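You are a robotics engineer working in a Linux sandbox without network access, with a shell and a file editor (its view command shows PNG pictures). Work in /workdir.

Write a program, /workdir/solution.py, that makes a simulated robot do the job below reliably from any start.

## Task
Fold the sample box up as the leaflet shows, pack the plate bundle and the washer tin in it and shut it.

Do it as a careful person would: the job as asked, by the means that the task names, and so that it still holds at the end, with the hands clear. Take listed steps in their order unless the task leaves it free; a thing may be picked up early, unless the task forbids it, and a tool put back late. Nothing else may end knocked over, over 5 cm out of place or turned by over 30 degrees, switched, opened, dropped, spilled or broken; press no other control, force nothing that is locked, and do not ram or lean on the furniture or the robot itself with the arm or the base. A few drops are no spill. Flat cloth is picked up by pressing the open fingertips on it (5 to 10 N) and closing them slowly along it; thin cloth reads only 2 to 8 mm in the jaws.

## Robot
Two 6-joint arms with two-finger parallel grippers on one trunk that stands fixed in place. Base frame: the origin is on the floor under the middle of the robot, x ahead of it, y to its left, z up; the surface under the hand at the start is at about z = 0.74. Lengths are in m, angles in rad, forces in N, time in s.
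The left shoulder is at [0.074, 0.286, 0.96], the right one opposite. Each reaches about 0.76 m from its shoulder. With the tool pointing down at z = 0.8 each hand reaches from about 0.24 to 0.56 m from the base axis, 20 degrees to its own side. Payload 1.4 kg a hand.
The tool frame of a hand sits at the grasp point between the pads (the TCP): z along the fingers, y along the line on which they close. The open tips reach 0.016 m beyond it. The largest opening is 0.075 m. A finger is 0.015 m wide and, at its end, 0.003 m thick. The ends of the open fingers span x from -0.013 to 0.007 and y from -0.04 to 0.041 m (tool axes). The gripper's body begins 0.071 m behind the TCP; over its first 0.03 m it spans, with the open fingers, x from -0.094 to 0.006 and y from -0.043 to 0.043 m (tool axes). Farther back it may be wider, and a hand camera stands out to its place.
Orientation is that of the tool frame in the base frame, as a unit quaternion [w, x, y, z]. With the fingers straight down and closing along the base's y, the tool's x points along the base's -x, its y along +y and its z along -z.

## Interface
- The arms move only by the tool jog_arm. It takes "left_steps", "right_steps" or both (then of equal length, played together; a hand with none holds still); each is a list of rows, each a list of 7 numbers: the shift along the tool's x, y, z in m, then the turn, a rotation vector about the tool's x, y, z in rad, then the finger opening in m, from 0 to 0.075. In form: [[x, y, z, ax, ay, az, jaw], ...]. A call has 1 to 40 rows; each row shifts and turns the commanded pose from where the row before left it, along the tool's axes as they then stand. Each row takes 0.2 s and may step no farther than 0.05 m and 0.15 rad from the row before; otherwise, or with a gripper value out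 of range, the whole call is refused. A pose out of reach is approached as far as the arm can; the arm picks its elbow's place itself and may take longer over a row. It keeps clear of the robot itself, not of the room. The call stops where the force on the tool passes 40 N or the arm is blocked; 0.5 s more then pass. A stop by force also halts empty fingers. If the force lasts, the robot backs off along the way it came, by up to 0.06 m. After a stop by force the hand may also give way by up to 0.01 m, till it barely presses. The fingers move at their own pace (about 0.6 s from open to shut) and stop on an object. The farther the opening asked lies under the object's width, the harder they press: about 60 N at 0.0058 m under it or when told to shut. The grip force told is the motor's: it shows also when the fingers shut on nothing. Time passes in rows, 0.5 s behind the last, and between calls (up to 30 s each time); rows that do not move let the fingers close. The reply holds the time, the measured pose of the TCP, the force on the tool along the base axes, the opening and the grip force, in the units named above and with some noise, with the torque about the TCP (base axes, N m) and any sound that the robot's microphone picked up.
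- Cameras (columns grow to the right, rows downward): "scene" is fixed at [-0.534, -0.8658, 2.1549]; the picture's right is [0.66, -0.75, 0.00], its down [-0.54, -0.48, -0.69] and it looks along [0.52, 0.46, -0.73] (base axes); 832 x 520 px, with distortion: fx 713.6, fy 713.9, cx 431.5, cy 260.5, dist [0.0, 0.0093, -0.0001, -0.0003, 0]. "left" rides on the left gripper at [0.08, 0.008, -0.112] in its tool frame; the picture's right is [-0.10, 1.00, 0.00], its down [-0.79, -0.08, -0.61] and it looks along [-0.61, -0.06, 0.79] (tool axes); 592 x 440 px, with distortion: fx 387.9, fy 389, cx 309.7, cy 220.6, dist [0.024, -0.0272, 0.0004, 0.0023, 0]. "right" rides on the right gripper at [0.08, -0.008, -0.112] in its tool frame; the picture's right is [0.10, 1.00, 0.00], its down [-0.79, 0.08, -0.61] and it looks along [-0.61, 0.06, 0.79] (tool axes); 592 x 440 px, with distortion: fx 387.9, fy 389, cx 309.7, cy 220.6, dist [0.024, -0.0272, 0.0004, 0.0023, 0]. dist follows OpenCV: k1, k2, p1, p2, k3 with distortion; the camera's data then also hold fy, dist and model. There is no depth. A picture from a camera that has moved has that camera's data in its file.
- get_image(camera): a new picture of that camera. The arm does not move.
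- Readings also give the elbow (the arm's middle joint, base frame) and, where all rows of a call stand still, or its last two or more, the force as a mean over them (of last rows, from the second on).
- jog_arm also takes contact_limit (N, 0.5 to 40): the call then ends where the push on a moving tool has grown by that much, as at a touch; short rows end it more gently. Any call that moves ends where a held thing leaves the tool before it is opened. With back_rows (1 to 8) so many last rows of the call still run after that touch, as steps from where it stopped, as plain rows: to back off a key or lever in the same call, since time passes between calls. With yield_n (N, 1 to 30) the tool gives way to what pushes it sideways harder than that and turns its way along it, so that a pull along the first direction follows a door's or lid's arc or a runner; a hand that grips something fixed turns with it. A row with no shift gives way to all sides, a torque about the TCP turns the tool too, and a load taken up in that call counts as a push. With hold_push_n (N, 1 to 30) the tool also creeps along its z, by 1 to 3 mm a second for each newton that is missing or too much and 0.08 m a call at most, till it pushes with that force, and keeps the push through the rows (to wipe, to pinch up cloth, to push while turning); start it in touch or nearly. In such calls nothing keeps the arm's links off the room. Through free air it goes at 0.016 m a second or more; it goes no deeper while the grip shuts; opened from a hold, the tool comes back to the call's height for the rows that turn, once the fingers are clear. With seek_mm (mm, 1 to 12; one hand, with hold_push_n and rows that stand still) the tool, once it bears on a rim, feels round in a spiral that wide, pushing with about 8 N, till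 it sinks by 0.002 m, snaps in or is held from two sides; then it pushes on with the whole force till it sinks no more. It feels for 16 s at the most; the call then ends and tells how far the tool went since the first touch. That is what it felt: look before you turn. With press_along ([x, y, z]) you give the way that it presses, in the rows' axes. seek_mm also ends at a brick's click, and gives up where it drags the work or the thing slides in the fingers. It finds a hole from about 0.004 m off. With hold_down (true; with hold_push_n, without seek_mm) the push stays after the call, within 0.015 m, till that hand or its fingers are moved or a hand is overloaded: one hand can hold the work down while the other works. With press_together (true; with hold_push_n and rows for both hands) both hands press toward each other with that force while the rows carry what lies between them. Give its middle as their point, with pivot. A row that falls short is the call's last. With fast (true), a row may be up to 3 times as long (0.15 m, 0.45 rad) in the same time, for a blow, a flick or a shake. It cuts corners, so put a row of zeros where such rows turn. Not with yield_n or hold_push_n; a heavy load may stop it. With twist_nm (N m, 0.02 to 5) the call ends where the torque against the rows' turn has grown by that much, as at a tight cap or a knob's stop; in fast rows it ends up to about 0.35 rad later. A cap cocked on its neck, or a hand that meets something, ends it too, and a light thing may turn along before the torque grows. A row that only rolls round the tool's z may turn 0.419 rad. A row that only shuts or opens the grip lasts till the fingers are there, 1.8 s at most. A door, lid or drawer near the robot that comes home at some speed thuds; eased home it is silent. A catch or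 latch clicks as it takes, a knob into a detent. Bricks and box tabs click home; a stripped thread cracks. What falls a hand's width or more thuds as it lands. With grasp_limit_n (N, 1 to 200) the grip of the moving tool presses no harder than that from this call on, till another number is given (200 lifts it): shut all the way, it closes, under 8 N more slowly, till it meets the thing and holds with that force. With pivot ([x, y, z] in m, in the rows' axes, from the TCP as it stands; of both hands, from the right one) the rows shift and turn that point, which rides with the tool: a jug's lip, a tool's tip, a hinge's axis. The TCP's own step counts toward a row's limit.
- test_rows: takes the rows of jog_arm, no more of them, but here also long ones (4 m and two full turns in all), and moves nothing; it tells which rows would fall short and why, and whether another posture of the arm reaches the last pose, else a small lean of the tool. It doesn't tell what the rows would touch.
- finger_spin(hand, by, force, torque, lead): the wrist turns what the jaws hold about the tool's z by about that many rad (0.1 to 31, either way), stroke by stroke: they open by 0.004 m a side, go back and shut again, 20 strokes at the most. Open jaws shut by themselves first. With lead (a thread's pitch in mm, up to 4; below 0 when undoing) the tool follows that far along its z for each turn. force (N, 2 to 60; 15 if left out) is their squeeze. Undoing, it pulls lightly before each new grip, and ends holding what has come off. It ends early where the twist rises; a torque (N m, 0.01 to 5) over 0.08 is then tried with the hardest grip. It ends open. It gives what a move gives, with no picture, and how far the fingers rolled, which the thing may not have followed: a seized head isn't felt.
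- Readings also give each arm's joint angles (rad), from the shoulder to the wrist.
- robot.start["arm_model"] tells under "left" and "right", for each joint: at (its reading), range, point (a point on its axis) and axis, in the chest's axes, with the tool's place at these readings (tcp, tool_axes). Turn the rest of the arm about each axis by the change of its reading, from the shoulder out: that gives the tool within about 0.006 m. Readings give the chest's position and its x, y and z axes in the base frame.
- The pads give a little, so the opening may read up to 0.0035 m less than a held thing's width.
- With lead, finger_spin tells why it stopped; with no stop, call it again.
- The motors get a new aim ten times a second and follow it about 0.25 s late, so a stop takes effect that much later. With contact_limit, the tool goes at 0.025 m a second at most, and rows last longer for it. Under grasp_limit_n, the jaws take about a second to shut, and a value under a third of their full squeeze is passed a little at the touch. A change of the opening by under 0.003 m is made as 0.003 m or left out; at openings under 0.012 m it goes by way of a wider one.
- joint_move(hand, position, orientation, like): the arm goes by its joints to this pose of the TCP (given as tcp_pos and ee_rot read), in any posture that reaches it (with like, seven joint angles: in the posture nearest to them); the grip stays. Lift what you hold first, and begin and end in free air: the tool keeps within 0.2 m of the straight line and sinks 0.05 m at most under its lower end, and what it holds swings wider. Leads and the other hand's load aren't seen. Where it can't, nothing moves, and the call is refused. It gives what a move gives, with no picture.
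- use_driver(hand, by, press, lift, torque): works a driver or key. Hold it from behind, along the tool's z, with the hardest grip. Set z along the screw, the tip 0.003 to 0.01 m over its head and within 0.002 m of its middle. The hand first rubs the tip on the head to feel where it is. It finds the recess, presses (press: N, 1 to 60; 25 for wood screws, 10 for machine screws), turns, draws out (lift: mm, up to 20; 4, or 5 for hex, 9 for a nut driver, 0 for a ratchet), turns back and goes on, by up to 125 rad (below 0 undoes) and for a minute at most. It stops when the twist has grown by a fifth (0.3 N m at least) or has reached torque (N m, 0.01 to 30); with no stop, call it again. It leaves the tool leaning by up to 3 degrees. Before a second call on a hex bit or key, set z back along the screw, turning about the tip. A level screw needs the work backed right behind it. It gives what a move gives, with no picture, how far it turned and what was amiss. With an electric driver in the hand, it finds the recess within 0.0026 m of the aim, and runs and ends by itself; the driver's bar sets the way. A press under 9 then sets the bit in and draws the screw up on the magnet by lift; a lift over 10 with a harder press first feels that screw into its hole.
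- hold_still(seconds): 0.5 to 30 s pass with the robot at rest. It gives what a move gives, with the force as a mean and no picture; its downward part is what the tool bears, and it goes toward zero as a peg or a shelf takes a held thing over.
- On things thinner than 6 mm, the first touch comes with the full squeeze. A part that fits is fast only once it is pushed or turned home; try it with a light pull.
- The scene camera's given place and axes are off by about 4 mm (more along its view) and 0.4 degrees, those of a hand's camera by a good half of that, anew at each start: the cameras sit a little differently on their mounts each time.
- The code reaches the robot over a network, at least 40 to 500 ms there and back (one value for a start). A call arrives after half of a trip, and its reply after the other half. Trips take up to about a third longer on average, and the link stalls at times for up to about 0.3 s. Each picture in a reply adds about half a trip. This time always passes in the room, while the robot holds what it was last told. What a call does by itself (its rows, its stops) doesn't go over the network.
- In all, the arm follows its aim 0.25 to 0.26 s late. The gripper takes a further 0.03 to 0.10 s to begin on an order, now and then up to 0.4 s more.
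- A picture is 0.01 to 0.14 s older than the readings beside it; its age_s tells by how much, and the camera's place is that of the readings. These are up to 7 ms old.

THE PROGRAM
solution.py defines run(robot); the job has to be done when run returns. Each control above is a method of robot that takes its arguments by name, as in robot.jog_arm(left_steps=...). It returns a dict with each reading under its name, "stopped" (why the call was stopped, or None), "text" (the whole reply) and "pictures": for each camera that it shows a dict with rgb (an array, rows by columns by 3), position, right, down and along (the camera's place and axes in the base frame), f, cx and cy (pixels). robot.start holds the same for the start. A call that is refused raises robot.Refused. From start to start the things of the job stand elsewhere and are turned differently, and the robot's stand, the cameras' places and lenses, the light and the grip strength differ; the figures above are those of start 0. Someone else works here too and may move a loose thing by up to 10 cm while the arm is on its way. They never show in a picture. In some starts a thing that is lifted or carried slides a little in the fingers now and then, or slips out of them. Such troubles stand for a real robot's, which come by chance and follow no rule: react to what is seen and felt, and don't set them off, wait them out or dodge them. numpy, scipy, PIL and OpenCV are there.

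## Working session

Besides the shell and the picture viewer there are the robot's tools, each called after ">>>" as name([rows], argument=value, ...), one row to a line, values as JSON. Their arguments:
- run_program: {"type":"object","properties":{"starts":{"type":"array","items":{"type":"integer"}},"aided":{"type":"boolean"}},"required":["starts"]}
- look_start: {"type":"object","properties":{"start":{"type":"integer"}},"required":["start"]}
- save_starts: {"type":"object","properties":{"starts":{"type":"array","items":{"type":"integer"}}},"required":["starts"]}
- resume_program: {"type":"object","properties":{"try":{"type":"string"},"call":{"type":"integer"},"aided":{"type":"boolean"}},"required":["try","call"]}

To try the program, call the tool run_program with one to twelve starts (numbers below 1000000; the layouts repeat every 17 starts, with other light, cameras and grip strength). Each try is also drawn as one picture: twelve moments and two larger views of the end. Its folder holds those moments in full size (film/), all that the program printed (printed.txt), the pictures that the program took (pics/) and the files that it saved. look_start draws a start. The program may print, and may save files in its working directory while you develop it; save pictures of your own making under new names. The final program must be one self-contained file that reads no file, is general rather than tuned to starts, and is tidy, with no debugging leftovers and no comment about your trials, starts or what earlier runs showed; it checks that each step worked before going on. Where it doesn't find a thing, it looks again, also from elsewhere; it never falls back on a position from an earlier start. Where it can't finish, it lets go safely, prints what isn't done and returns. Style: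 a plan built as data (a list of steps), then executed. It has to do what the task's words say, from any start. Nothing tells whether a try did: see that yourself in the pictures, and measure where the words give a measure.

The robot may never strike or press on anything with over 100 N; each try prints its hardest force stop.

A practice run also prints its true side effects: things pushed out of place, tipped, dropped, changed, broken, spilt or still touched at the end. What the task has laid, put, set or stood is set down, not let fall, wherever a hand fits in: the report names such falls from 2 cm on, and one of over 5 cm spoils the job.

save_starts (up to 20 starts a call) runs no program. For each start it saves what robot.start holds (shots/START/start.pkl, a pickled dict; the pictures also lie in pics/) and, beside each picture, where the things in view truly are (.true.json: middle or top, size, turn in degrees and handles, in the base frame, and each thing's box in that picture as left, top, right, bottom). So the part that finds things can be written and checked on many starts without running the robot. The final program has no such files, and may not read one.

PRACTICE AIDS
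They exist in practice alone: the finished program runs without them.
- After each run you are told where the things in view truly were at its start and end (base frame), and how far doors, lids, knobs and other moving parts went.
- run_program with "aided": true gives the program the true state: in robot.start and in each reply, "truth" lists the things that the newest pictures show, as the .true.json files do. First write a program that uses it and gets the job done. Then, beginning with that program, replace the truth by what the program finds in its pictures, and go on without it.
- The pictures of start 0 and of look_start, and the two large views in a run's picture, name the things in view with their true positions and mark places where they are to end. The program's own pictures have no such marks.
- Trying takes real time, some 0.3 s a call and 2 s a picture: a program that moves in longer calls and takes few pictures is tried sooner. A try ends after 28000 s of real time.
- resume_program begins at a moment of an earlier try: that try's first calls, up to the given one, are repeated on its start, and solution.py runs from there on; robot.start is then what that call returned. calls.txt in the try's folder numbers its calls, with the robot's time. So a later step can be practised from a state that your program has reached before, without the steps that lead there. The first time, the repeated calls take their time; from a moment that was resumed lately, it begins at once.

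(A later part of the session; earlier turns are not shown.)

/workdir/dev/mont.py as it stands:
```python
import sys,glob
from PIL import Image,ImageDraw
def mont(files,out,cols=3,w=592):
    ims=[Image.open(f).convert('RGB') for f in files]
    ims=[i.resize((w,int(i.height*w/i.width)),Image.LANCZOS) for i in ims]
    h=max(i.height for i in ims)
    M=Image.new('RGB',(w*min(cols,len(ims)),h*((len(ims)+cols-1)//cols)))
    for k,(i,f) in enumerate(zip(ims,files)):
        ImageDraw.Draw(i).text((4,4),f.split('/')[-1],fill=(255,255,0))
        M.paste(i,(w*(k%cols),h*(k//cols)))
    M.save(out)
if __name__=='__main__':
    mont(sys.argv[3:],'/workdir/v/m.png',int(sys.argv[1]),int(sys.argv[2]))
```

```bash
cd /workdir; ls runs/146_start301 | head -40; grep -n -i "crack the first" runs/146_start301/log.txt | head; sed -n 1,70p runs/146_start301/log.txt | cut -c1-220
```

```text
calls.txt
film
film.png
log.txt
map.png
pics
printed.txt
sight0004.pkl
sight0005.pkl
sight0007.pkl
sight0008.pkl
sight0010.pkl
sight0011.pkl
sight0013.pkl
sight0014.pkl
sight0016.pkl
sight0017.pkl
sight0019.pkl
sight0020.pkl
sight0022.pkl
sight0024.pkl
sight0026.pkl
sight0027.pkl
sight0030.pkl
sight0031.pkl
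sight0033.pkl
sight0034.pkl
sight0037.pkl
sight0038.pkl
sight0041.pkl
sight0042.pkl
sight0051.pkl
sight0052.pkl
sight0054.pkl
sight0055.pkl
sight0064.pkl
sight0065.pkl
sight0067.pkl
sight0068.pkl
sight0077.pkl
62:=== #38 86s crack the first side attempt 0
77:=== #52 143s crack the first side attempt 1
94:=== #65 197s crack the first side attempt 2
111:=== #78 251s crack the first side attempt 2
126:=== #91 306s crack the first side attempt 2
141:=== #104 361s crack the first side attempt 2
158:=== #117 415s crack the first side attempt 2
175:=== #130 471s crack the first side attempt 2
192:END crack the first side 532s
=== #2 2s find the blank attempt 0
    fit #8 r 76/193 [0. 0. 0.] 0.2s
    fit #4 l 46/108 [0. 0. 0.] 0.1s
    fit #5 r 30/72 [0. 0. 0.] 0.1s
    fit #7 l 57/160 [0. 0. 0.] 0.2s
    fit #7 l 156/163 [-3.8  3.1  2.1] 0.2s
    fit #4 l 94/98 [-4.1 -3.6  0.6] 0.1s
    fit #5 r 71/71 [13.4  8.1 -6.1] 0.1s
    fit #8 r 176/184 [0.2 1.4 4.5] 0.1s
    fit #4 l 95/99 [15.7 15.1  3.3] 0.1s
    fit #5 r 71/71 [28.3  7.3 -6.3] 0.1s
    fit #7 l 157/163 [1.9 2.3 0.2] 0.1s
    fit #8 r 176/184 [0.2 1.3 4.6] 0.1s
    fit #7 l 56/160 [0. 0. 0.] 0.2s
    fit #4 l 41/107 [0. 0. 0.] 0.1s
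    fit #5 r 28/73 [0. 0. 0.] 0.1s
    fit #8 r 77/193 [0. 0. 0.] 0.2s
    fit #8 r 176/184 [ 26.8 -93.   -2. ] 0.2s
    fit #4 l 95/98 [-5.3 -0.6  2.3] 0.1s
    fit #5 r 71/71 [ 0.9 -2.3 -1.8] 0.1s
    fit #7 l 157/163 [1.6 2.7 0.3] 0.1s
    fit #4 l 38/166 [0. 0. 0.] 0.2s
    fit #5 r 10/61 [0. 0. 0.] 0.1s
    fit #7 l 26/121 [0. 0. 0.] 0.2s
    fit #8 r 40/141 [0. 0. 0.] 0.2s
    spot #8 plate bundle [ 381.7 -324.3  107.2] None
    spot #8 washer tin [ 552.5 -377.5    0. ] None
    fit #10 l 72/80 [0.6 2.9 1.5] 0.1s
    fit #11 r NONE [0. 0. 0.] 0.0s
    fit #13 l 120/122 [-0.7  1.8  1.1] 0.1s
    fit #14 r 111/116 [-0.9  3.5  2.4] 0.1s
    fit #16 l 110/120 [ 0.6 -2.   0.2] 0.1s
    fit #17 r 121/136 [-1.   0.7 -0.6] 0.1s
    fit #19 l 67/67 [ 0.  -0.   0.4] 0.1s
    fit #20 r 85/97 [-0.6  0.3  0. ] 0.1s
    spot #22 plate bundle [ 383.4 -328.3  107.8] None
    spot #24 washer tin [ 555.3 -382.2    0. ] None
  #24 49s cpu8  base [474.5  85.4 175.1] err None tilt None
      
edge 0.255 station [420. 110. 180.]
=== #24 49s slide the blank into reach attempt 0
    plan cost 0.0 option 0 of 12 {'l': ([0.0, 0.0, -1.0], [0.0, -1.0, -0.0]), 'r': ([-0.0, -0.0, -1.0], [0.72, 0.7, -0.0])} at [474.5  85.4] 0.5s
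    fit #26 l 53/55 [ 0.1 -0.  -0.5] 0.0s
    fit #27 r 67/84 [ 0.2  1.3 -0.1] 0.1s
      #28 l aim [ 63.5 -70.6  73. ] miss [-1.6  1.   0.8] F [ 0.4 -0.5 -0.6] w49.9
      #28 r aim [ 40.4 197.9  73. ] miss [ 0.1  0.6 -1.1] F [ 0.6 -0.8  0.4] w49.9
    fit #30 l 174/187 [21.5  5.7  0.7] 0.1s
    fit #31 r 97/108 [ 0.4  0.7 -0.6] 0.1s
    fit #30 l 175/187 [-4.5 -1.6  1.2] 0.1s
    fit #31 r 96/107 [-0.4  0.9 -0.5] 0.1s
  #31 68s cpu10  base [437.8 105.9 176.1] err None tilt None
      
    plan cost 0.0 option 0 of 12 {'l': ([-0.0, 0.0, -1.0], [1.0, -0.01, -0.0]), 'r': ([-0.0, 0.0, -1.0], [0.7, -0.71, -0.0])} at [437.8 105.9] 0.6s
    fit #33 l 54/62 [-0.2  0.3  0.2] 0.1s
    fit #34 r 52/58 [-1.8 -3.1  0.3] 0.1s
      #35 l aim [ 24.4 -53.2  73. ] miss [ 0.1 -0.  -0.4] F [ 0.2 -0.1 -0.8] w49.9
      #35 r aim [  5.1 214.4  73. ] miss [-0.4  1.  -0.1] F [ 0.   1.  -0.8] w49.9
    fit #37 l 164/174 [2.5 3.6 0.3] 0.1s
    fit #38 r 137/147 [-0.2  0.5 -0.5] 0.1s
  #38 86s cpu12  base [419.9 109.6 178.2] err None tilt None
      
=== #38 86s crack the first side attempt 0
    plan cost 0.3 option 3 of 4 {'r': ([0.0, -0.64, -0.76], [0.0, 0.76, -0.64]), 'l': ([0.06, 0.19, -0.98], [0.27, 0.94, 0.2])} at [419.9 109.6] 2.3s
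    plan cost 3.2 option 1 of 4 {'l': ([-0.06, 0.64, -0.76], [0.08, -0.76, -0.64]), 'r': ([-0.29, -0.48, -0.83], [0.43, 0.71, -0.56])} at [419.9 109.6] 2.1s
    plan cost 0.3 option 3 of 4 {'r': ([0.0, -0.64, -0.76], [0.0, 0.76, -0.64]), 'l': ([0.06, 0.19, -0.98], [0.27, 0.94, 0.2])} at [419.9 109.6] 2.1s
    fit #41 r 61/63 [-0.3  0.9 -0.9] 0.1s
    fit #42 l 29/30 [ 0.6  1.5 -0.8] 0.1s
      #43 l aim [-107.5  -30.     4.6] miss [1.5 1.7 0. ] F [ 2.7 -0.3 22. ] w29.8
      #44 r aim [149.8 -30.    1.3] miss [ 2.1  1.5 -2.5] F [ 0.5 -0.6  6.4] w45.0
      #46 r aim [ 73.2 -30.  163.4] miss [-43.4   9.  -18.6] F [ 1.7  1.  -0.5] w45.0
```

```bash
cd /workdir; cat dev/wrap.py; cat dev/x.py; cat src/04_belief.py
```

```text
# ================================================================ development wrapper
import pickle, time, os, traceback
np.set_printoptions(precision=1, suppress=True, linewidth=220)
import builtins
def print(*a, **k):
    with open('log.txt', 'a') as f: builtins.print(*a, **k, file=f)
if os.environ.get('OFFLINE'): print = builtins.print
class Counter:
    def __init__(s, r, n=0): s.r, s.n, s.start, s.Refused, s.truth, s.t, s.fresh, s.when = r, n, r.start, r.Refused, {}, 0, {}, {}
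    def __getattr__(s, k):
        f = getattr(s.r, k)
        def g(**kw):
            s.n += 1
            try: r = f(**kw)
            except s.Refused as e: print('  !! #%d refused' % s.n, k, str(e)[:150]); raise
            s.t = r.get('time', s.t)
            if r.get('stopped'): print('  !! #%d' % s.n, r['stopped'][:100])
            for l in r['text'].split('\n'):
                if any(w in l.lower() for w in ('sound', 'click', 'thud', 'hear', 'crack', 'out of reach')): print('  ** #%d' % s.n, l[:120])
            if k == 'get_image': s.fresh = things(r); s.truth.update(s.fresh); s.when.update({n: s.n for n in s.fresh})
            return r
        return g
def things(r):
    t = r.get('truth') or []
    return {x['name']: x for x in (t['things'] if isinstance(t, dict) else t)}
def tname(n, sense):
    if n == 'base': return 'sample box'
    a, b = ('right', 'left') if sense > 0 else ('left', 'right')
    return 'sample box ' + n.replace('wing', 'lid wing').replace('flap', 'lid flap').replace('near', a).replace('far', b)
def ab(n): return ''.join(w[0] for w in n.split()) if ' ' in n else n
def truth_angles(t, sense): return {n: t[tname(n, sense)]['now'] for n in CREASES if tname(n, sense) in t}
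def truth_place(belief, t, angles):
    P = panel_poses({**belief.shape, **angles}); A = []; W = []
    for n, p in PANELS.items():
        if tname(n, belief.sense) in t:
            x = t[tname(n, belief.sense)]
            A.append((apply(P[p.parent], p.hinge)[:2] if p.parent else np.zeros(2)) * [belief.sense, 1]); W.append(x.get('pivot', x['centre'])[:2])
    if len(A) < 3: return None
    A = np.array(A) @ [1, 1j]; W = np.array(W) @ [1, 1j]
    r = ((W - W.mean()) * (A - A.mean()).conj()).sum(); r /= abs(r); c = W.mean() - r * A.mean()
    return np.array([c.real, c.imag, belief.x[2] + (np.angle(r) - belief.x[2] + np.pi) % (2 * np.pi) - np.pi])
SIGHTS = []
_sight = Eyes.sight
def sight_logged(self, hand):
    before = pickle.dumps(self.belief.__dict__); s = _sight(self, hand); s.n = self.rig.robot.n; s.truth = dict(self.rig.robot.fresh)
    pickle.dump(dict(belief=before, hand=hand, n=s.n, white=self.white[hand], jaw=self.rig.opening(hand), other=self.planner.resting(OTHER[hand]), truth=s.truth,
                     items=dict(self.room.items), picture={k: v for k, v in s.picture.items() if k != 'rgb'}), open('sight%04d.pkl' % s.n, 'wb'))
    return s
Eyes.sight = sight_logged
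_register = Eyes.register
def register_logged(self, sight, *a, **k):
    b = self.belief; tip = apply(inv(b.lens(sight.hand)), END); V = sight.view(); t0 = time.process_time()
    fit = _register(self, sight, *a, **k)
    d = (apply(inv(sight.view()), tip) - apply(inv(V), tip)) * 1000
    print('    fit #%d %s' % (sight.n, sight.hand[0]), '%d/%d' % (fit.found.sum(), fit.shown.sum()) if fit else 'NONE', d, '%.1fs' % (time.process_time() - t0))
    return fit
Eyes.register = register_logged
_best = Planner.best_of
def best_logged(self, options, box):
    t0 = time.process_time(); r = _best(self, options, box)
    print('    plan cost %.1f' % r[0], 'option', [o is r[1] for o in options].index(True) if r[1] else None, 'of', len(options), {h[0]: (R[:, 2].round(2).tolist(), R[:, 0].round(2).tolist()) for h, R in (r[2] or {}).items()} if r[1] else '', 'at', box[:2, 3] * 1000, '%.1fs' % (time.process_time() - t0))
    return r
Planner.best_of = best_logged
_move = Rig.move
def move_logged(self, ways, **k):
    _move(self, ways, **k); B = inv(self.belief.box())
    for h in ways:
        a = self.aim[h]
        print('      #%d %s' % (self.robot.n, h[0]), 'aim', apply(B @ a.pose, a.at) * 1000, 'miss', B[:3, :3] @ self.miss(h) * 1000, 'F', B[:3, :3] @ self.reading[h + '_contact_force'], 'w%.1f' % (self.opening(h) * 1000))
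Rig.move = move_logged
_grip = Rig.grip
def grip_logged(self, hand, jaw, *a, **k):
    w = _grip(self, hand, jaw, *a, **k); print('      #%d %s grip %.0f -> %.1f' % (self.robot.n, hand[0], jaw * 1000, w * 1000)); return w
Rig.grip = grip_logged
_stock = Job.take_stock
def stock_logged(self):
    d = self.doubts is not None and self.station is not None
    try: _stock(self)
    finally:
        if d: report(self.rig, self.room)
Job.take_stock = stock_logged
_spot = Eyes.spot
def spot_logged(self, name, sights, near=None):
    r = _spot(self, name, sights, near); t = self.rig.robot.truth.get(name)
    print('    spot #%d' % self.rig.robot.n, name, self.room.items[name] * [1000, 1000, 57.3] if r else None, t and (t['centre'], t['yaw'], t.get('tilt'))); return r
Eyes.spot = spot_logged
RIG = ('jaw', 'sent', 'q', 'lag', 'aim', 'carrying', 'clicks')
def save_state(job, title):
    rig = job.rig
    d = dict(title=title, n=rig.robot.n, belief=vars(job.belief), room=vars(job.room), white=job.eyes.white, truth=rig.robot.truth,
             rig={k: getattr(rig, k) for k in RIG if k != 'aim'}, aim={h: tuple(a) for h, a in rig.aim.items()},
             job={k: v for k, v in vars(job).items() if k not in ('belief', 'room', 'rig', 'planner', 'eyes', 'way_back')})
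    if not os.environ.get('OFFLINE'): pickle.dump(d, open('state%04d.pkl' % rig.robot.n, 'wb'))
def START_PICTURES(path):
    import glob; out = {}
    for f in sorted(glob.glob('/workdir/runs/*_start%s/sight0*.pkl' % path.split('_start')[1].split('/')[0]))[-40:]:
        d = pickle.load(open(f, 'rb')); out[d['hand']] = dict(d['picture'], rgb=np.zeros((440, 592, 3), np.uint8))
    return out
def load_state(robot, path):
    d = pickle.load(open(path, 'rb')); robot.n = d['n']; robot.truth = d['truth']
    job = Job.__new__(Job); job.belief = Belief.__new__(Belief); job.belief.fixed = []; job.belief.rests = ['base']; vars(job.belief).update(d['belief']); vars(job.belief).pop('lies_on', 0);
    if not job.belief.fixed and d['rig'].get('clicks'): job.belief.fixed = list(TRAY)
    job.room = Room(); vars(job.room).update(d['room'])
    rig = job.rig = Rig.__new__(Rig); rig.robot, rig.belief, rig.reading = robot, job.belief, robot.start; rig.clicks = 0; vars(rig).update(d['rig']); rig.aim = {h: Aim(*a) for h, a in d['aim'].items()}
    job.planner = Planner(rig, job.room); robot.start.setdefault('pictures', {}); robot.start['pictures'] = {**START_PICTURES(path), **robot.start['pictures']}; job.eyes = Eyes(rig, job.planner); job.eyes.white = d['white']; job.way_back = None; job.not_set_down = set(); vars(job).update(d['job'])
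    return job, d['title']
class Enough(Exception): pass
def logged_plan(stop=None):
    def wrap(step):
        def action(job, *a):
            save_state(job, step.title)
            if step.title == stop: raise Enough
            print('=== #%d %.0fs' % (job.rig.robot.n, job.rig.robot.t), step.title, 'attempt', job.attempt); step.action(job, *a)
            if step.action is Job.survey: report(job.rig, job.room); print('edge %.3f station' % job.room.edge, job.station * [1000, 1000, 57.3]); save_map(job.room)
        return step._replace(action=action)
    return [wrap(s) for s in make_plan()]
def dev_run(robot, stop=None, resume=None, tries=None):
    robot = Counter(robot); plan = logged_plan(stop); first = 0
    if tries: plan = [s._replace(tries=tries) for s in plan]
    if resume:
        job, title = load_state(robot, resume); first = [s.title for s in plan].index(title)
    else: job = Job(robot)
    undone = None
    try:
        for step in plan[first:]:
            if step.title == stop: job.take_stock(); save_state(job, stop); break
            if not job.achieve(step, plan) and not step.can_wait: undone = step.title; break
        with suppress(Failure): job.planner.travel(PARK)
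    except Enough: pass
    except Exception: print(traceback.format_exc()); undone = 'CRASH'
    print('END', undone, '%.0fs' % robot.t); builtins.print('END', undone)
WATCH = []
def peek(rig, hands, label=''):
    t = {}
    for c in list(hands) + ['scene']:
        t.update(things(rig.robot.get_image(camera=c))); A = truth_angles(t, rig.belief.sense)
        if all(n in A for n in WATCH): break
    print('        ~#%d' % rig.robot.n, label, ' '.join('%s %s' % (ab(n), '%.0f' % A[n] if n in A else '?') for n in WATCH), 'tilt', t.get('sample box', {}).get('tilt'))
def watch(*names, hands=None):
    WATCH[:] = names
    def move(self, ways, **k):
        for aims in zip(*ways.values()):
            move_logged(self, {h: [a] for h, a in zip(ways, aims)}, **k); peek(self, ways)
    def grip(self, hand, *a, **k):
        w = grip_logged(self, hand, *a, **k); peek(self, [hand]); return w
    Rig.move = lambda self, ways, **k: (move if hands is None or set(ways) & set(hands) else move_logged)(self, ways, **k); Rig.grip = grip
def report(rig, room, label=''):
    b = rig.belief; t = rig.robot.truth; A = truth_angles(t, b.sense); S = b.shape; p = truth_place(b, rig.robot.fresh, {**S, **A}); old = {n: rig.robot.n - rig.robot.when.get(tname(n, b.sense), 0) > 3 for n in CREASES}
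    print('  #%d %.0fs cpu%.0f' % (rig.robot.n, rig.robot.t, time.process_time()), label, b.lies_on, b.x[:3] * [1000, 1000, 57.3], 'err', None if p is None else (b.x[:3] - p) * [1000, 1000, 57.3], 'tilt', t.get('sample box', {}).get('tilt'))
    print('     ', ' '.join('%s %.0f%s' % (ab(n), S[n], '(%.0f%s)' % (A[n], '~' if old[n] else '!!' * int(abs(A[n] - S[n]) > 6)) if n in A else '') for n in CREASES if max(abs(S[n]), abs(A.get(n, 0))) > 2 and not (n in b.fixed and abs(A.get(n, 90) - 90) < 4)))
def report_items(rig, room):
    t = rig.robot.truth
    for n in ITEMS: print('     ', n, room.items[n] * [1000, 1000, 57.3] if n in room.items else None, n in t and (t[n]['centre'], t[n]['yaw'], t[n].get('tilt')))
def save_map(room, name='map.png'):
    cv2.imwrite(name, np.dstack([(room.low == 0) * 150, np.broadcast_to((room.XS < room.edge)[:, None], room.low.shape) * 100, (room.tall == 0) * 255]).astype(np.uint8)[::-1, ::-1])
def run(robot):
    dev_run(robot, stop='press its tabs home', resume='/workdir/runs/126_start221/state0204.pkl', tries=2)


# ---------------------------------------------------------------- what is known about the arms, the cameras and the box

def read_pose(reading, hand):
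    w, x, y, z = reading[hand + '_ee_rot']
    return pose(Rotation.from_quat([x, y, z, w]).as_matrix(), reading[hand + '_tcp_pos'])


def camera_pose(picture):
    return pose(frame(picture['along'], np.asarray(picture['right'])), picture['position'])


def slope(function, x):
    values = function(np.vstack([x, x + 1e-6 * np.eye(len(x))]))
    return values[0], (values[1:] - values[0]).T / 1e-6


class Belief:
    """A Kalman filter over the box's place, each arm's errors (stand, joint zeros, flex under load, camera mount, and
    a rest that holds only near the last look) and the box's creases."""

    ARM = np.r_[[0.002] * 3, [0.005] * 3, [0.035] * 6, FLEX * [0, 1, 1, 0.4, 0.4, 0], [0.002] * 3, [0.004] * 3,
                [0.0011] * 3, [0.0035] * 3]
    AT = {'left': 3, 'right': 33, 'creases': 63}

    def __init__(self, start):
        self.x = np.zeros(63 + len(CREASES))
        self.P = np.diag(np.r_[0.1, 0.1, 0.3, self.ARM, self.ARM, [0.005] * len(CREASES)] ** 2)
        self.looked = {h: ik(h, read_pose(start, h))[0] for h in SIDE}
        self.mount = {h: inv(read_pose(start, h)) @ camera_pose(start['pictures'][h]) for h in SIDE}
        self.sense, self.fixed, self.rests = 1.0, [], ['base']

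    @property
    def lies_on(self):
        """The likeliest of the panels that the box may rest on."""
        return self.rests[0]

    @property
    def creases(self):
        return self.x[self.AT['creases']:].copy()

    @property
    def shape(self):
        return dict(zip(CREASES, np.degrees(self.creases)), held=self.lies_on)

    def box(self, x=None):
        """The box's pose; with the lid to the robot's left, its frame is a mirrored one."""
        return on_table((self.x if x is None else x)[..., :3]) * [self.sense, 1, 1, 1]

    def nearness(self, hand, q):
        return np.exp(-np.linalg.norm((q - self.looked[hand]) * [1, 1, 1, 0.7, 0.7, 0.3], axis=-1) / 0.8)

    def tool(self, hand, q, x=None):
        """Where the tool truly is when the joints read q."""
        p = (self.x if x is None else x)[..., self.AT[hand]:]
        T = fk(hand, q + p[..., 6:12] - (FLEX + p[..., 12:18]) * weight_torques(chain(hand, q)))
        return twist(p[..., :6], shoulder(hand)) @ T @ small(p[..., 24:30] * self.nearness(hand, q)[..., None])

    def body(self, hand, q, jaw):
        """The arm's true shape when the joints read q."""
        return arm_balls(hand, ik(hand, self.tool(hand, q))[0], jaw)

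    def joints(self, hand, T):
        """The readings at which the tool truly has the pose T, and their margin to the limits."""
        aim = T
        for _ in range(3):
            q = ik(hand, aim)[0]
            aim = aim @ inv(self.tool(hand, q)) @ T
        return ik(hand, aim)

    def lens(self, hand, x=None):
        """A hand's camera in its tool's frame."""
        return self.mount[hand] @ small((self.x if x is None else x)[..., self.AT[hand] + 18:self.AT[hand] + 24])

    def camera(self, hand, q, x=None):
        return self.tool(hand, q, x) @ self.lens(hand, x)

    def view(self, hand, q, x=None):
        """The box's pose in a camera's frame."""
        return inv(self.camera(hand, q, x)) @ self.box(x)

    def move_on(self, hand, q):
        """Lets the local rest fade for a look from a new posture."""
        k, near = slice(self.AT[hand] + 24, self.AT[hand] + 30), min(self.nearness(hand, q), 0.97)
        self.x[k] *= near
        self.P[k] *= near
        self.P[:, k] *= near
        self.P[k, k] += np.diag((1 - near ** 2) * self.ARM[24:] ** 2)
        self.looked[hand] = q

    def loosen(self, shift, turn, bend=0.0):
        """The box may have moved and its creases may have given."""
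        self.P += np.diag(np.r_[shift, shift, turn, np.zeros(60), bend * ~np.isin(CREASES, self.fixed)] ** 2)

    def reset(self, indices, values, spread):
        self.x[indices], self.P[indices], self.P[:, indices] = values, 0, 0
        self.P[indices, indices] = np.square(spread)

    def place(self, place, shift=0.015, turn=0.05):
        self.reset([0, 1, 2], place, [shift, shift, turn])

    def assume(self, shape, spread=0.07):
        free = [name for name in shape if name not in self.fixed]
        self.reset([self.AT['creases'] + CREASES.index(name) for name in free], np.radians([shape[name] for name in free]), spread)

    def fix(self, shape):
        """These creases are locked from now on."""
        self.assume(shape, 0.015)
        self.fixed += list(shape)

    def difference(self, hand, q, view, creases):
        """The function of the state that tells how far a camera's view and the creases are from these."""
        return lambda x: np.concatenate([as_vector(inv(view) @ self.view(hand, q, x)), x[..., self.AT['creases']:] - creases], -1)

    def spread(self, hand, q):
        """The covariance of a camera's view of the box and of the creases."""
        J = slope(self.difference(hand, q, self.view(hand, q), 0.0), self.x)[1]
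        return J @ self.P @ J.T

    def learn(self, function, information):
        """Takes in that function(state) is zero, with this inverse covariance."""
        x = self.x
        for _ in range(3):
            miss, J = slope(function, x)
            gain = self.P @ J.T @ information @ np.linalg.inv(np.eye(len(miss)) + J @ self.P @ J.T @ information)
            x = self.x - gain @ (miss + J @ (self.x - x))
        self.x, P = x, self.P - gain @ J @ self.P
        self.P = (P + P.T) / 2
```

```bash
cd /workdir; sed -n 62,112p runs/146_start301/log.txt | cut -c1-200; ls runs/146_start301/pics | tr '\n' ' '; ls runs/146_start301/film; cat src/02_body.py; grep -n "END\b.*=" src/*.py | head -3
```

```text
=== #38 86s crack the first side attempt 0
    plan cost 0.3 option 3 of 4 {'r': ([0.0, -0.64, -0.76], [0.0, 0.76, -0.64]), 'l': ([0.06, 0.19, -0.98], [0.27, 0.94, 0.2])} at [419.9 109.6] 2.3s
    plan cost 3.2 option 1 of 4 {'l': ([-0.06, 0.64, -0.76], [0.08, -0.76, -0.64]), 'r': ([-0.29, -0.48, -0.83], [0.43, 0.71, -0.56])} at [419.9 109.6] 2.1s
    plan cost 0.3 option 3 of 4 {'r': ([0.0, -0.64, -0.76], [0.0, 0.76, -0.64]), 'l': ([0.06, 0.19, -0.98], [0.27, 0.94, 0.2])} at [419.9 109.6] 2.1s
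    fit #41 r 61/63 [-0.3  0.9 -0.9] 0.1s
    fit #42 l 29/30 [ 0.6  1.5 -0.8] 0.1s
      #43 l aim [-107.5  -30.     4.6] miss [1.5 1.7 0. ] F [ 2.7 -0.3 22. ] w29.8
      #44 r aim [149.8 -30.    1.3] miss [ 2.1  1.5 -2.5] F [ 0.5 -0.6  6.4] w45.0
      #46 r aim [ 73.2 -30.  163.4] miss [-43.4   9.  -18.6] F [ 1.7  1.  -0.5] w45.0
      #48 r aim [147.7 -30.  116.3] miss [-2.2  1.2 -1.5] F [-0.1  0.7 -1. ] w45.0
      #49 l aim [-107.5  -30.    74.6] miss [-0.6  0.7 -0.7] F [ 0.1  0.3 -0.5] w30.1
    fit #51 l 116/136 [-0.   1.4 -0.4] 0.1s
    fit #52 r 142/151 [ 1.  -2.6 -0.3] 0.1s
  #52 143s cpu20  base [420.4 110.2 178.2] err None tilt None
      
=== #52 143s crack the first side attempt 1
    plan cost 1.2 option 2 of 4 {'r': ([0.0, -0.64, -0.76], [0.0, 0.76, -0.64]), 'l': ([0.0, 0.2, -0.98], [0.0, 0.98, 0.2])} at [420.4 110.2] 1.9s
    plan cost 3.9 option 0 of 4 {'l': ([-0.04, 0.39, -0.92], [-0.09, 0.92, 0.39]), 'r': ([0.0, -0.64, -0.76], [0.0, 0.76, -0.64])} at [420.4 110.2] 1.9s
    plan cost 1.3 option 2 of 4 {'r': ([0.0, -0.64, -0.76], [0.0, 0.76, -0.64]), 'l': ([0.0, 0.2, -0.98], [0.0, 0.98, 0.2])} at [420.4 110.2] 2.0s
    fit #54 r 62/69 [-1.7  0.3 -0.3] 0.1s
    fit #55 l 16/16 [0. 0. 0.] 0.1s
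      #56 l aim [-107.5   -0.     4.6] miss [-0.7  0.8  0.5] F [ 1.  -0.7 21. ] w30.1
      #57 r aim [149.8  -0.    1.3] miss [ 1.3  1.1 -2.4] F [1.3 0.3 3.9] w45.0
      #59 r aim [ 64.4  -0.  171.6] miss [-42.4   9.1 -20. ] F [2.9 1.4 0.1] w45.0
      #61 r aim [146.4  -0.  120.7] miss [-2.  -0.2 -1.5] F [-0.4 -1.1 -0.9] w45.0
      #62 l aim [-107.5   -0.    74.6] miss [-0.7  1.3 -1. ] F [-1.4  1.  -0.4] w30.1
    fit #64 l 116/134 [ 0.2  2.  -0.5] 0.1s
    fit #65 r 141/150 [ 0.1 -2.8 -0.4] 0.1s
    fit #64 l 116/134 [-8.3  3.3 -0.6] 0.1s
    fit #65 r 142/150 [-0.2 -3.1 -0.4] 0.1s
  #65 197s cpu28  base [420.9 110.2 178.3] err None tilt None
      
=== #65 197s crack the first side attempt 2
    plan cost 3.8 option 2 of 4 {'r': ([0.0, -0.64, -0.76], [0.0, 0.76, -0.64]), 'l': ([0.08, 0.28, -0.96], [0.27, 0.92, 0.3])} at [420.9 110.2] 1.8s
    plan cost 5.5 option 1 of 4 {'l': ([-0.04, 0.39, -0.92], [-0.09, 0.92, 0.39]), 'r': ([-0.29, -0.48, -0.83], [0.43, 0.71, -0.56])} at [420.9 110.2] 1.8s
    plan cost 2.1 option 2 of 4 {'r': ([0.0, -0.64, -0.76], [0.0, 0.76, -0.64]), 'l': ([0.11, 0.37, -0.92], [0.26, 0.88, 0.39])} at [420.9 110.2] 1.7s
    fit #67 r 66/69 [-1.3  0.4 -0.3] 0.1s
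    fit #68 l 23/24 [ 0.7  0.2 -0.1] 0.1s
      #69 l aim [-107.5   -0.     6.1] miss [1.1 2.1 1.4] F [-0.1 -0.2 20.5] w30.1
      #70 r aim [149.8   0.    1.3] miss [ 1.7  1.9 -2.1] F [-0.2 -0.7  3.8] w45.0
      #72 r aim [ 55.2  -0.  179.5] miss [-40.9  10.  -24. ] F [ 2.1  2.1 -0.2] w45.0
      #74 r aim [145.1  -0.  125.2] miss [-3.1  0.9 -2.4] F [ 0.1  0.8 -0.1] w45.0
      #75 l aim [-107.5   -0.    76.1] miss [-0.2 -0.3 -0.6] F [-3.6 -0.  -1.1] w30.1
    fit #77 l 116/133 [ 0.3  0.2 -0.6] 0.1s
    fit #78 r 139/149 [ 1.4 -1.9 -0.3] 0.1s
    fit #77 l 115/133 [-8.2  1.5 -0.6] 0.1s
    fit #78 r 139/149 [ 1.4 -2.  -0.3] 0.1s
  #78 251s cpu35  base [421.1 109.3 178.2] err None tilt None
      
=== #78 251s crack the first side attempt 2
    plan cost 1.6 option 2 of 4 {'r': ([0.0, -0.64, -0.76], [0.0, 0.76, -0.64]), 'l': ([0.0, 0.64, -0.76], [0.0, -0.76, -0.64])} at [421.1 109.3] 2.0s
000_left.json 000_left.png 000_right.json 000_right.png 000_scene.json 000_scene.png 004_left.json 004_left.png 006_right.json 006_right.png 008_left.json 008_left.png 009_right.json 009_right.png 013_left.json 013_left.png 014_right.json 014_right.png 017_left.json 017_left.png 018_right.json 018_right.png 020_left.json 020_left.png 022_right.json 022_right.png 024_left.json 024_left.png 026_right.json 026_right.png 029_right.json 029_right.png 031_right.json 031_right.png 034_left.json 034_left.png 035_right.json 035_right.png 039_left.json 039_left.png 040_right.json 040_right.png 043_left.json 043_left.png 044_right.json 044_right.png 048_left.json 048_left.png 049_right.json 049_right.png 053_right.json 053_right.png 054_left.json 054_left.png 067_left.json 067_left.png 068_right.json 068_right.png 071_right.json 071_right.png 072_left.json 072_left.png 085_left.json 085_left.png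 086_right.json 086_right.png 089_right.json 089_right.png 090_left.json 090_left.png 101_left.json 101_left.png 102_right.json 102_right.png 105_right.json 105_right.png 106_left.json 106_left.png 117_left.json 117_left.png 118_right.json 118_right.png 121_right.json 121_right.png 122_left.json 122_left.png 133_left.json 133_left.png 134_right.json 134_right.png 136_right.json 136_right.png 137_left.json 137_left.png 148_left.json 148_left.png 149_right.json 149_right.png 152_right.json 152_right.png 153_left.json 153_left.png 163_left.json 163_left.png 164_right.json 164_right.png 167_right.json 167_right.png 168_left.json 168_left.png 178_left.json 178_left.png 179_right.json 179_right.png 00_0s.png
01_23s.png
02_46s.png
03_75s.png
04_109s.png
05_157s.png
06_184s.png
07_242s.png
08_300s.png
09_361s.png
10_457s.png
11_532s.png


# ---------------------------------------------------------------- the robot's shape, as balls (x, y, z, radius)

def row_of_balls(a, b, r0, r1, n):
    return np.linspace(np.r_[a, r0], np.r_[b, r1], n)


UPPER_ARM = row_of_balls([0, 0, 0.09], [0, 0, 0.264], 0.042, 0.042, 5)
FOREARM = np.vstack([row_of_balls([0, 0, 0.01], [0.05, 0, 0.06], 0.045, 0.04, 3),
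                     row_of_balls([0.09, 0, 0.06], [0.245, 0, 0.06], 0.033, 0.038, 6)])
GUARDED_FOREARM = FOREARM + [0, 0, 0, 0.012]
WRIST = np.array([[0.025, 0, 0.04, 0.035], [0.074, 0, 0.055, 0.036], [0.074, 0, 0.075, 0.036]])
PALM = np.vstack([row_of_balls([-0.044, 0, -0.185], [-0.044, 0, -0.115], 0.034, 0.034, 4),
                  row_of_balls([0.005, 0, -0.124], [0.065, 0, -0.122], 0.009, 0.009, 5), [[0.088, 0, -0.122, 0.018]]]
                 + [row_of_balls([-0.082, y, -0.085], [-0.006, y, -0.085], 0.016, 0.016, 4) for y in (-0.03, 0, 0.03)])
FINGER = np.vstack([row_of_balls([0.003, 0.002, 0.013], [0.0, 0.008, -0.064], 0.003, 0.009, 9),
                    row_of_balls([-0.004, 0.002, 0.013], [-0.036, 0.005, -0.032], 0.003, 0.006, 7),
                    row_of_balls([-0.048, 0.007, -0.046], [-0.086, 0.008, -0.062], 0.007, 0.009, 4), [[-0.025, 0.007, -0.055, 0.01]]])


def as_balls(points, radius=0.0):
    return np.concatenate([points, np.full(points.shape[:-1] + (1,), radius)], -1)


def placed(T, balls):
    P = apply(T, balls[:, :3])
    return np.concatenate([P, np.broadcast_to(balls[:, 3:], P.shape[:-1] + (1,))], -1)


def hand_balls(jaw):
    finger = FINGER + [0, jaw / 2, 0, 0]
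    return np.vstack([finger, finger * [1, -1, 1, 1], PALM])


def arm_balls(hand, q, jaw, forearm=FOREARM):
    F = chain(hand, q)
    return np.concatenate([placed(F[6], hand_balls(jaw)), placed(F[3], WRIST), placed(F[2], forearm), placed(F[1], UPPER_ARM)], -2)


def ball_gap(A, B):
    """The least distance between two sets of balls."""
    a, b = A[..., :3], B[..., :3]
    d = (a * a).sum(-1)[..., None] + (b * b).sum(-1)[..., None, :] - 2 * a @ np.swapaxes(b, -1, -2)
    return (np.sqrt(np.maximum(d, 0)) - A[..., 3:] - B[..., None, :, 3]).min((-1, -2))


def block_gaps(balls, T, half):
    """The distance of each ball from a block with this pose and these half sizes."""
    d = np.abs((balls[..., :3] - T[:3, 3]) @ T[:3, :3]) - half
    return np.linalg.norm(np.maximum(d, 0), axis=-1) + np.minimum(d.max(-1), 0) - balls[..., 3]


def trunk_gap(balls):
    shelf = block_gaps(balls, pose(p=[0, 0, 0.865]), [0.171, 0.45, 0.028]).min(-1)
    mast = (np.hypot(balls[..., 0] + 0.02, balls[..., 1]) - np.where(balls[..., 2] < 0.86, 0.13, 0.06) - balls[..., 3]).min(-1)
    return np.minimum(shelf, mast)
src/01_kin.py:109:END = np.array([0.0025, 0, TIP])
src/05_sight.py:114:FINGER_END = np.array([0.0057, 0.0021, TIP])
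```

```bash
cd /workdir; for f in runs/*_start*/log.txt; do s=$(echo $f | sed 's/.*start\([0-9]*\).*/\1/'); e=$(grep -m1 '^edge' $f); [ -n "$e" ] && echo "$((s % 17)) $(echo $f | cut -d/ -f2) $e"; done | sort -n | awk '$1==12 || $1==11' | tail -20; python3 dev/mont.py 2 700 runs/146_start301/pics/053_right.png runs/146_start301/pics/068_right.png runs/146_start301/film/04_109s.png runs/146_start301/film/05_157s.png
```

```text
11 070_start11 edge 0.270 station [405.  90. 180.]
11 073_start11 edge 0.265 station [405.  90. 180.]
11 074_start11 edge 0.265 station [405.  90. 180.]
11 098_start11 edge 0.265 station [405.  90. 180.]
11 111_start45 edge 0.265 station [390.  90. 180.]
11 146_start300 edge 0.265 station [390.  90. 180.]
12 080_start12 edge 0.255 station [405. 100. 180.]
12 100_start29 edge 0.260 station [385. 110. 180.]
12 146_start301 edge 0.255 station [420. 110. 180.]
```

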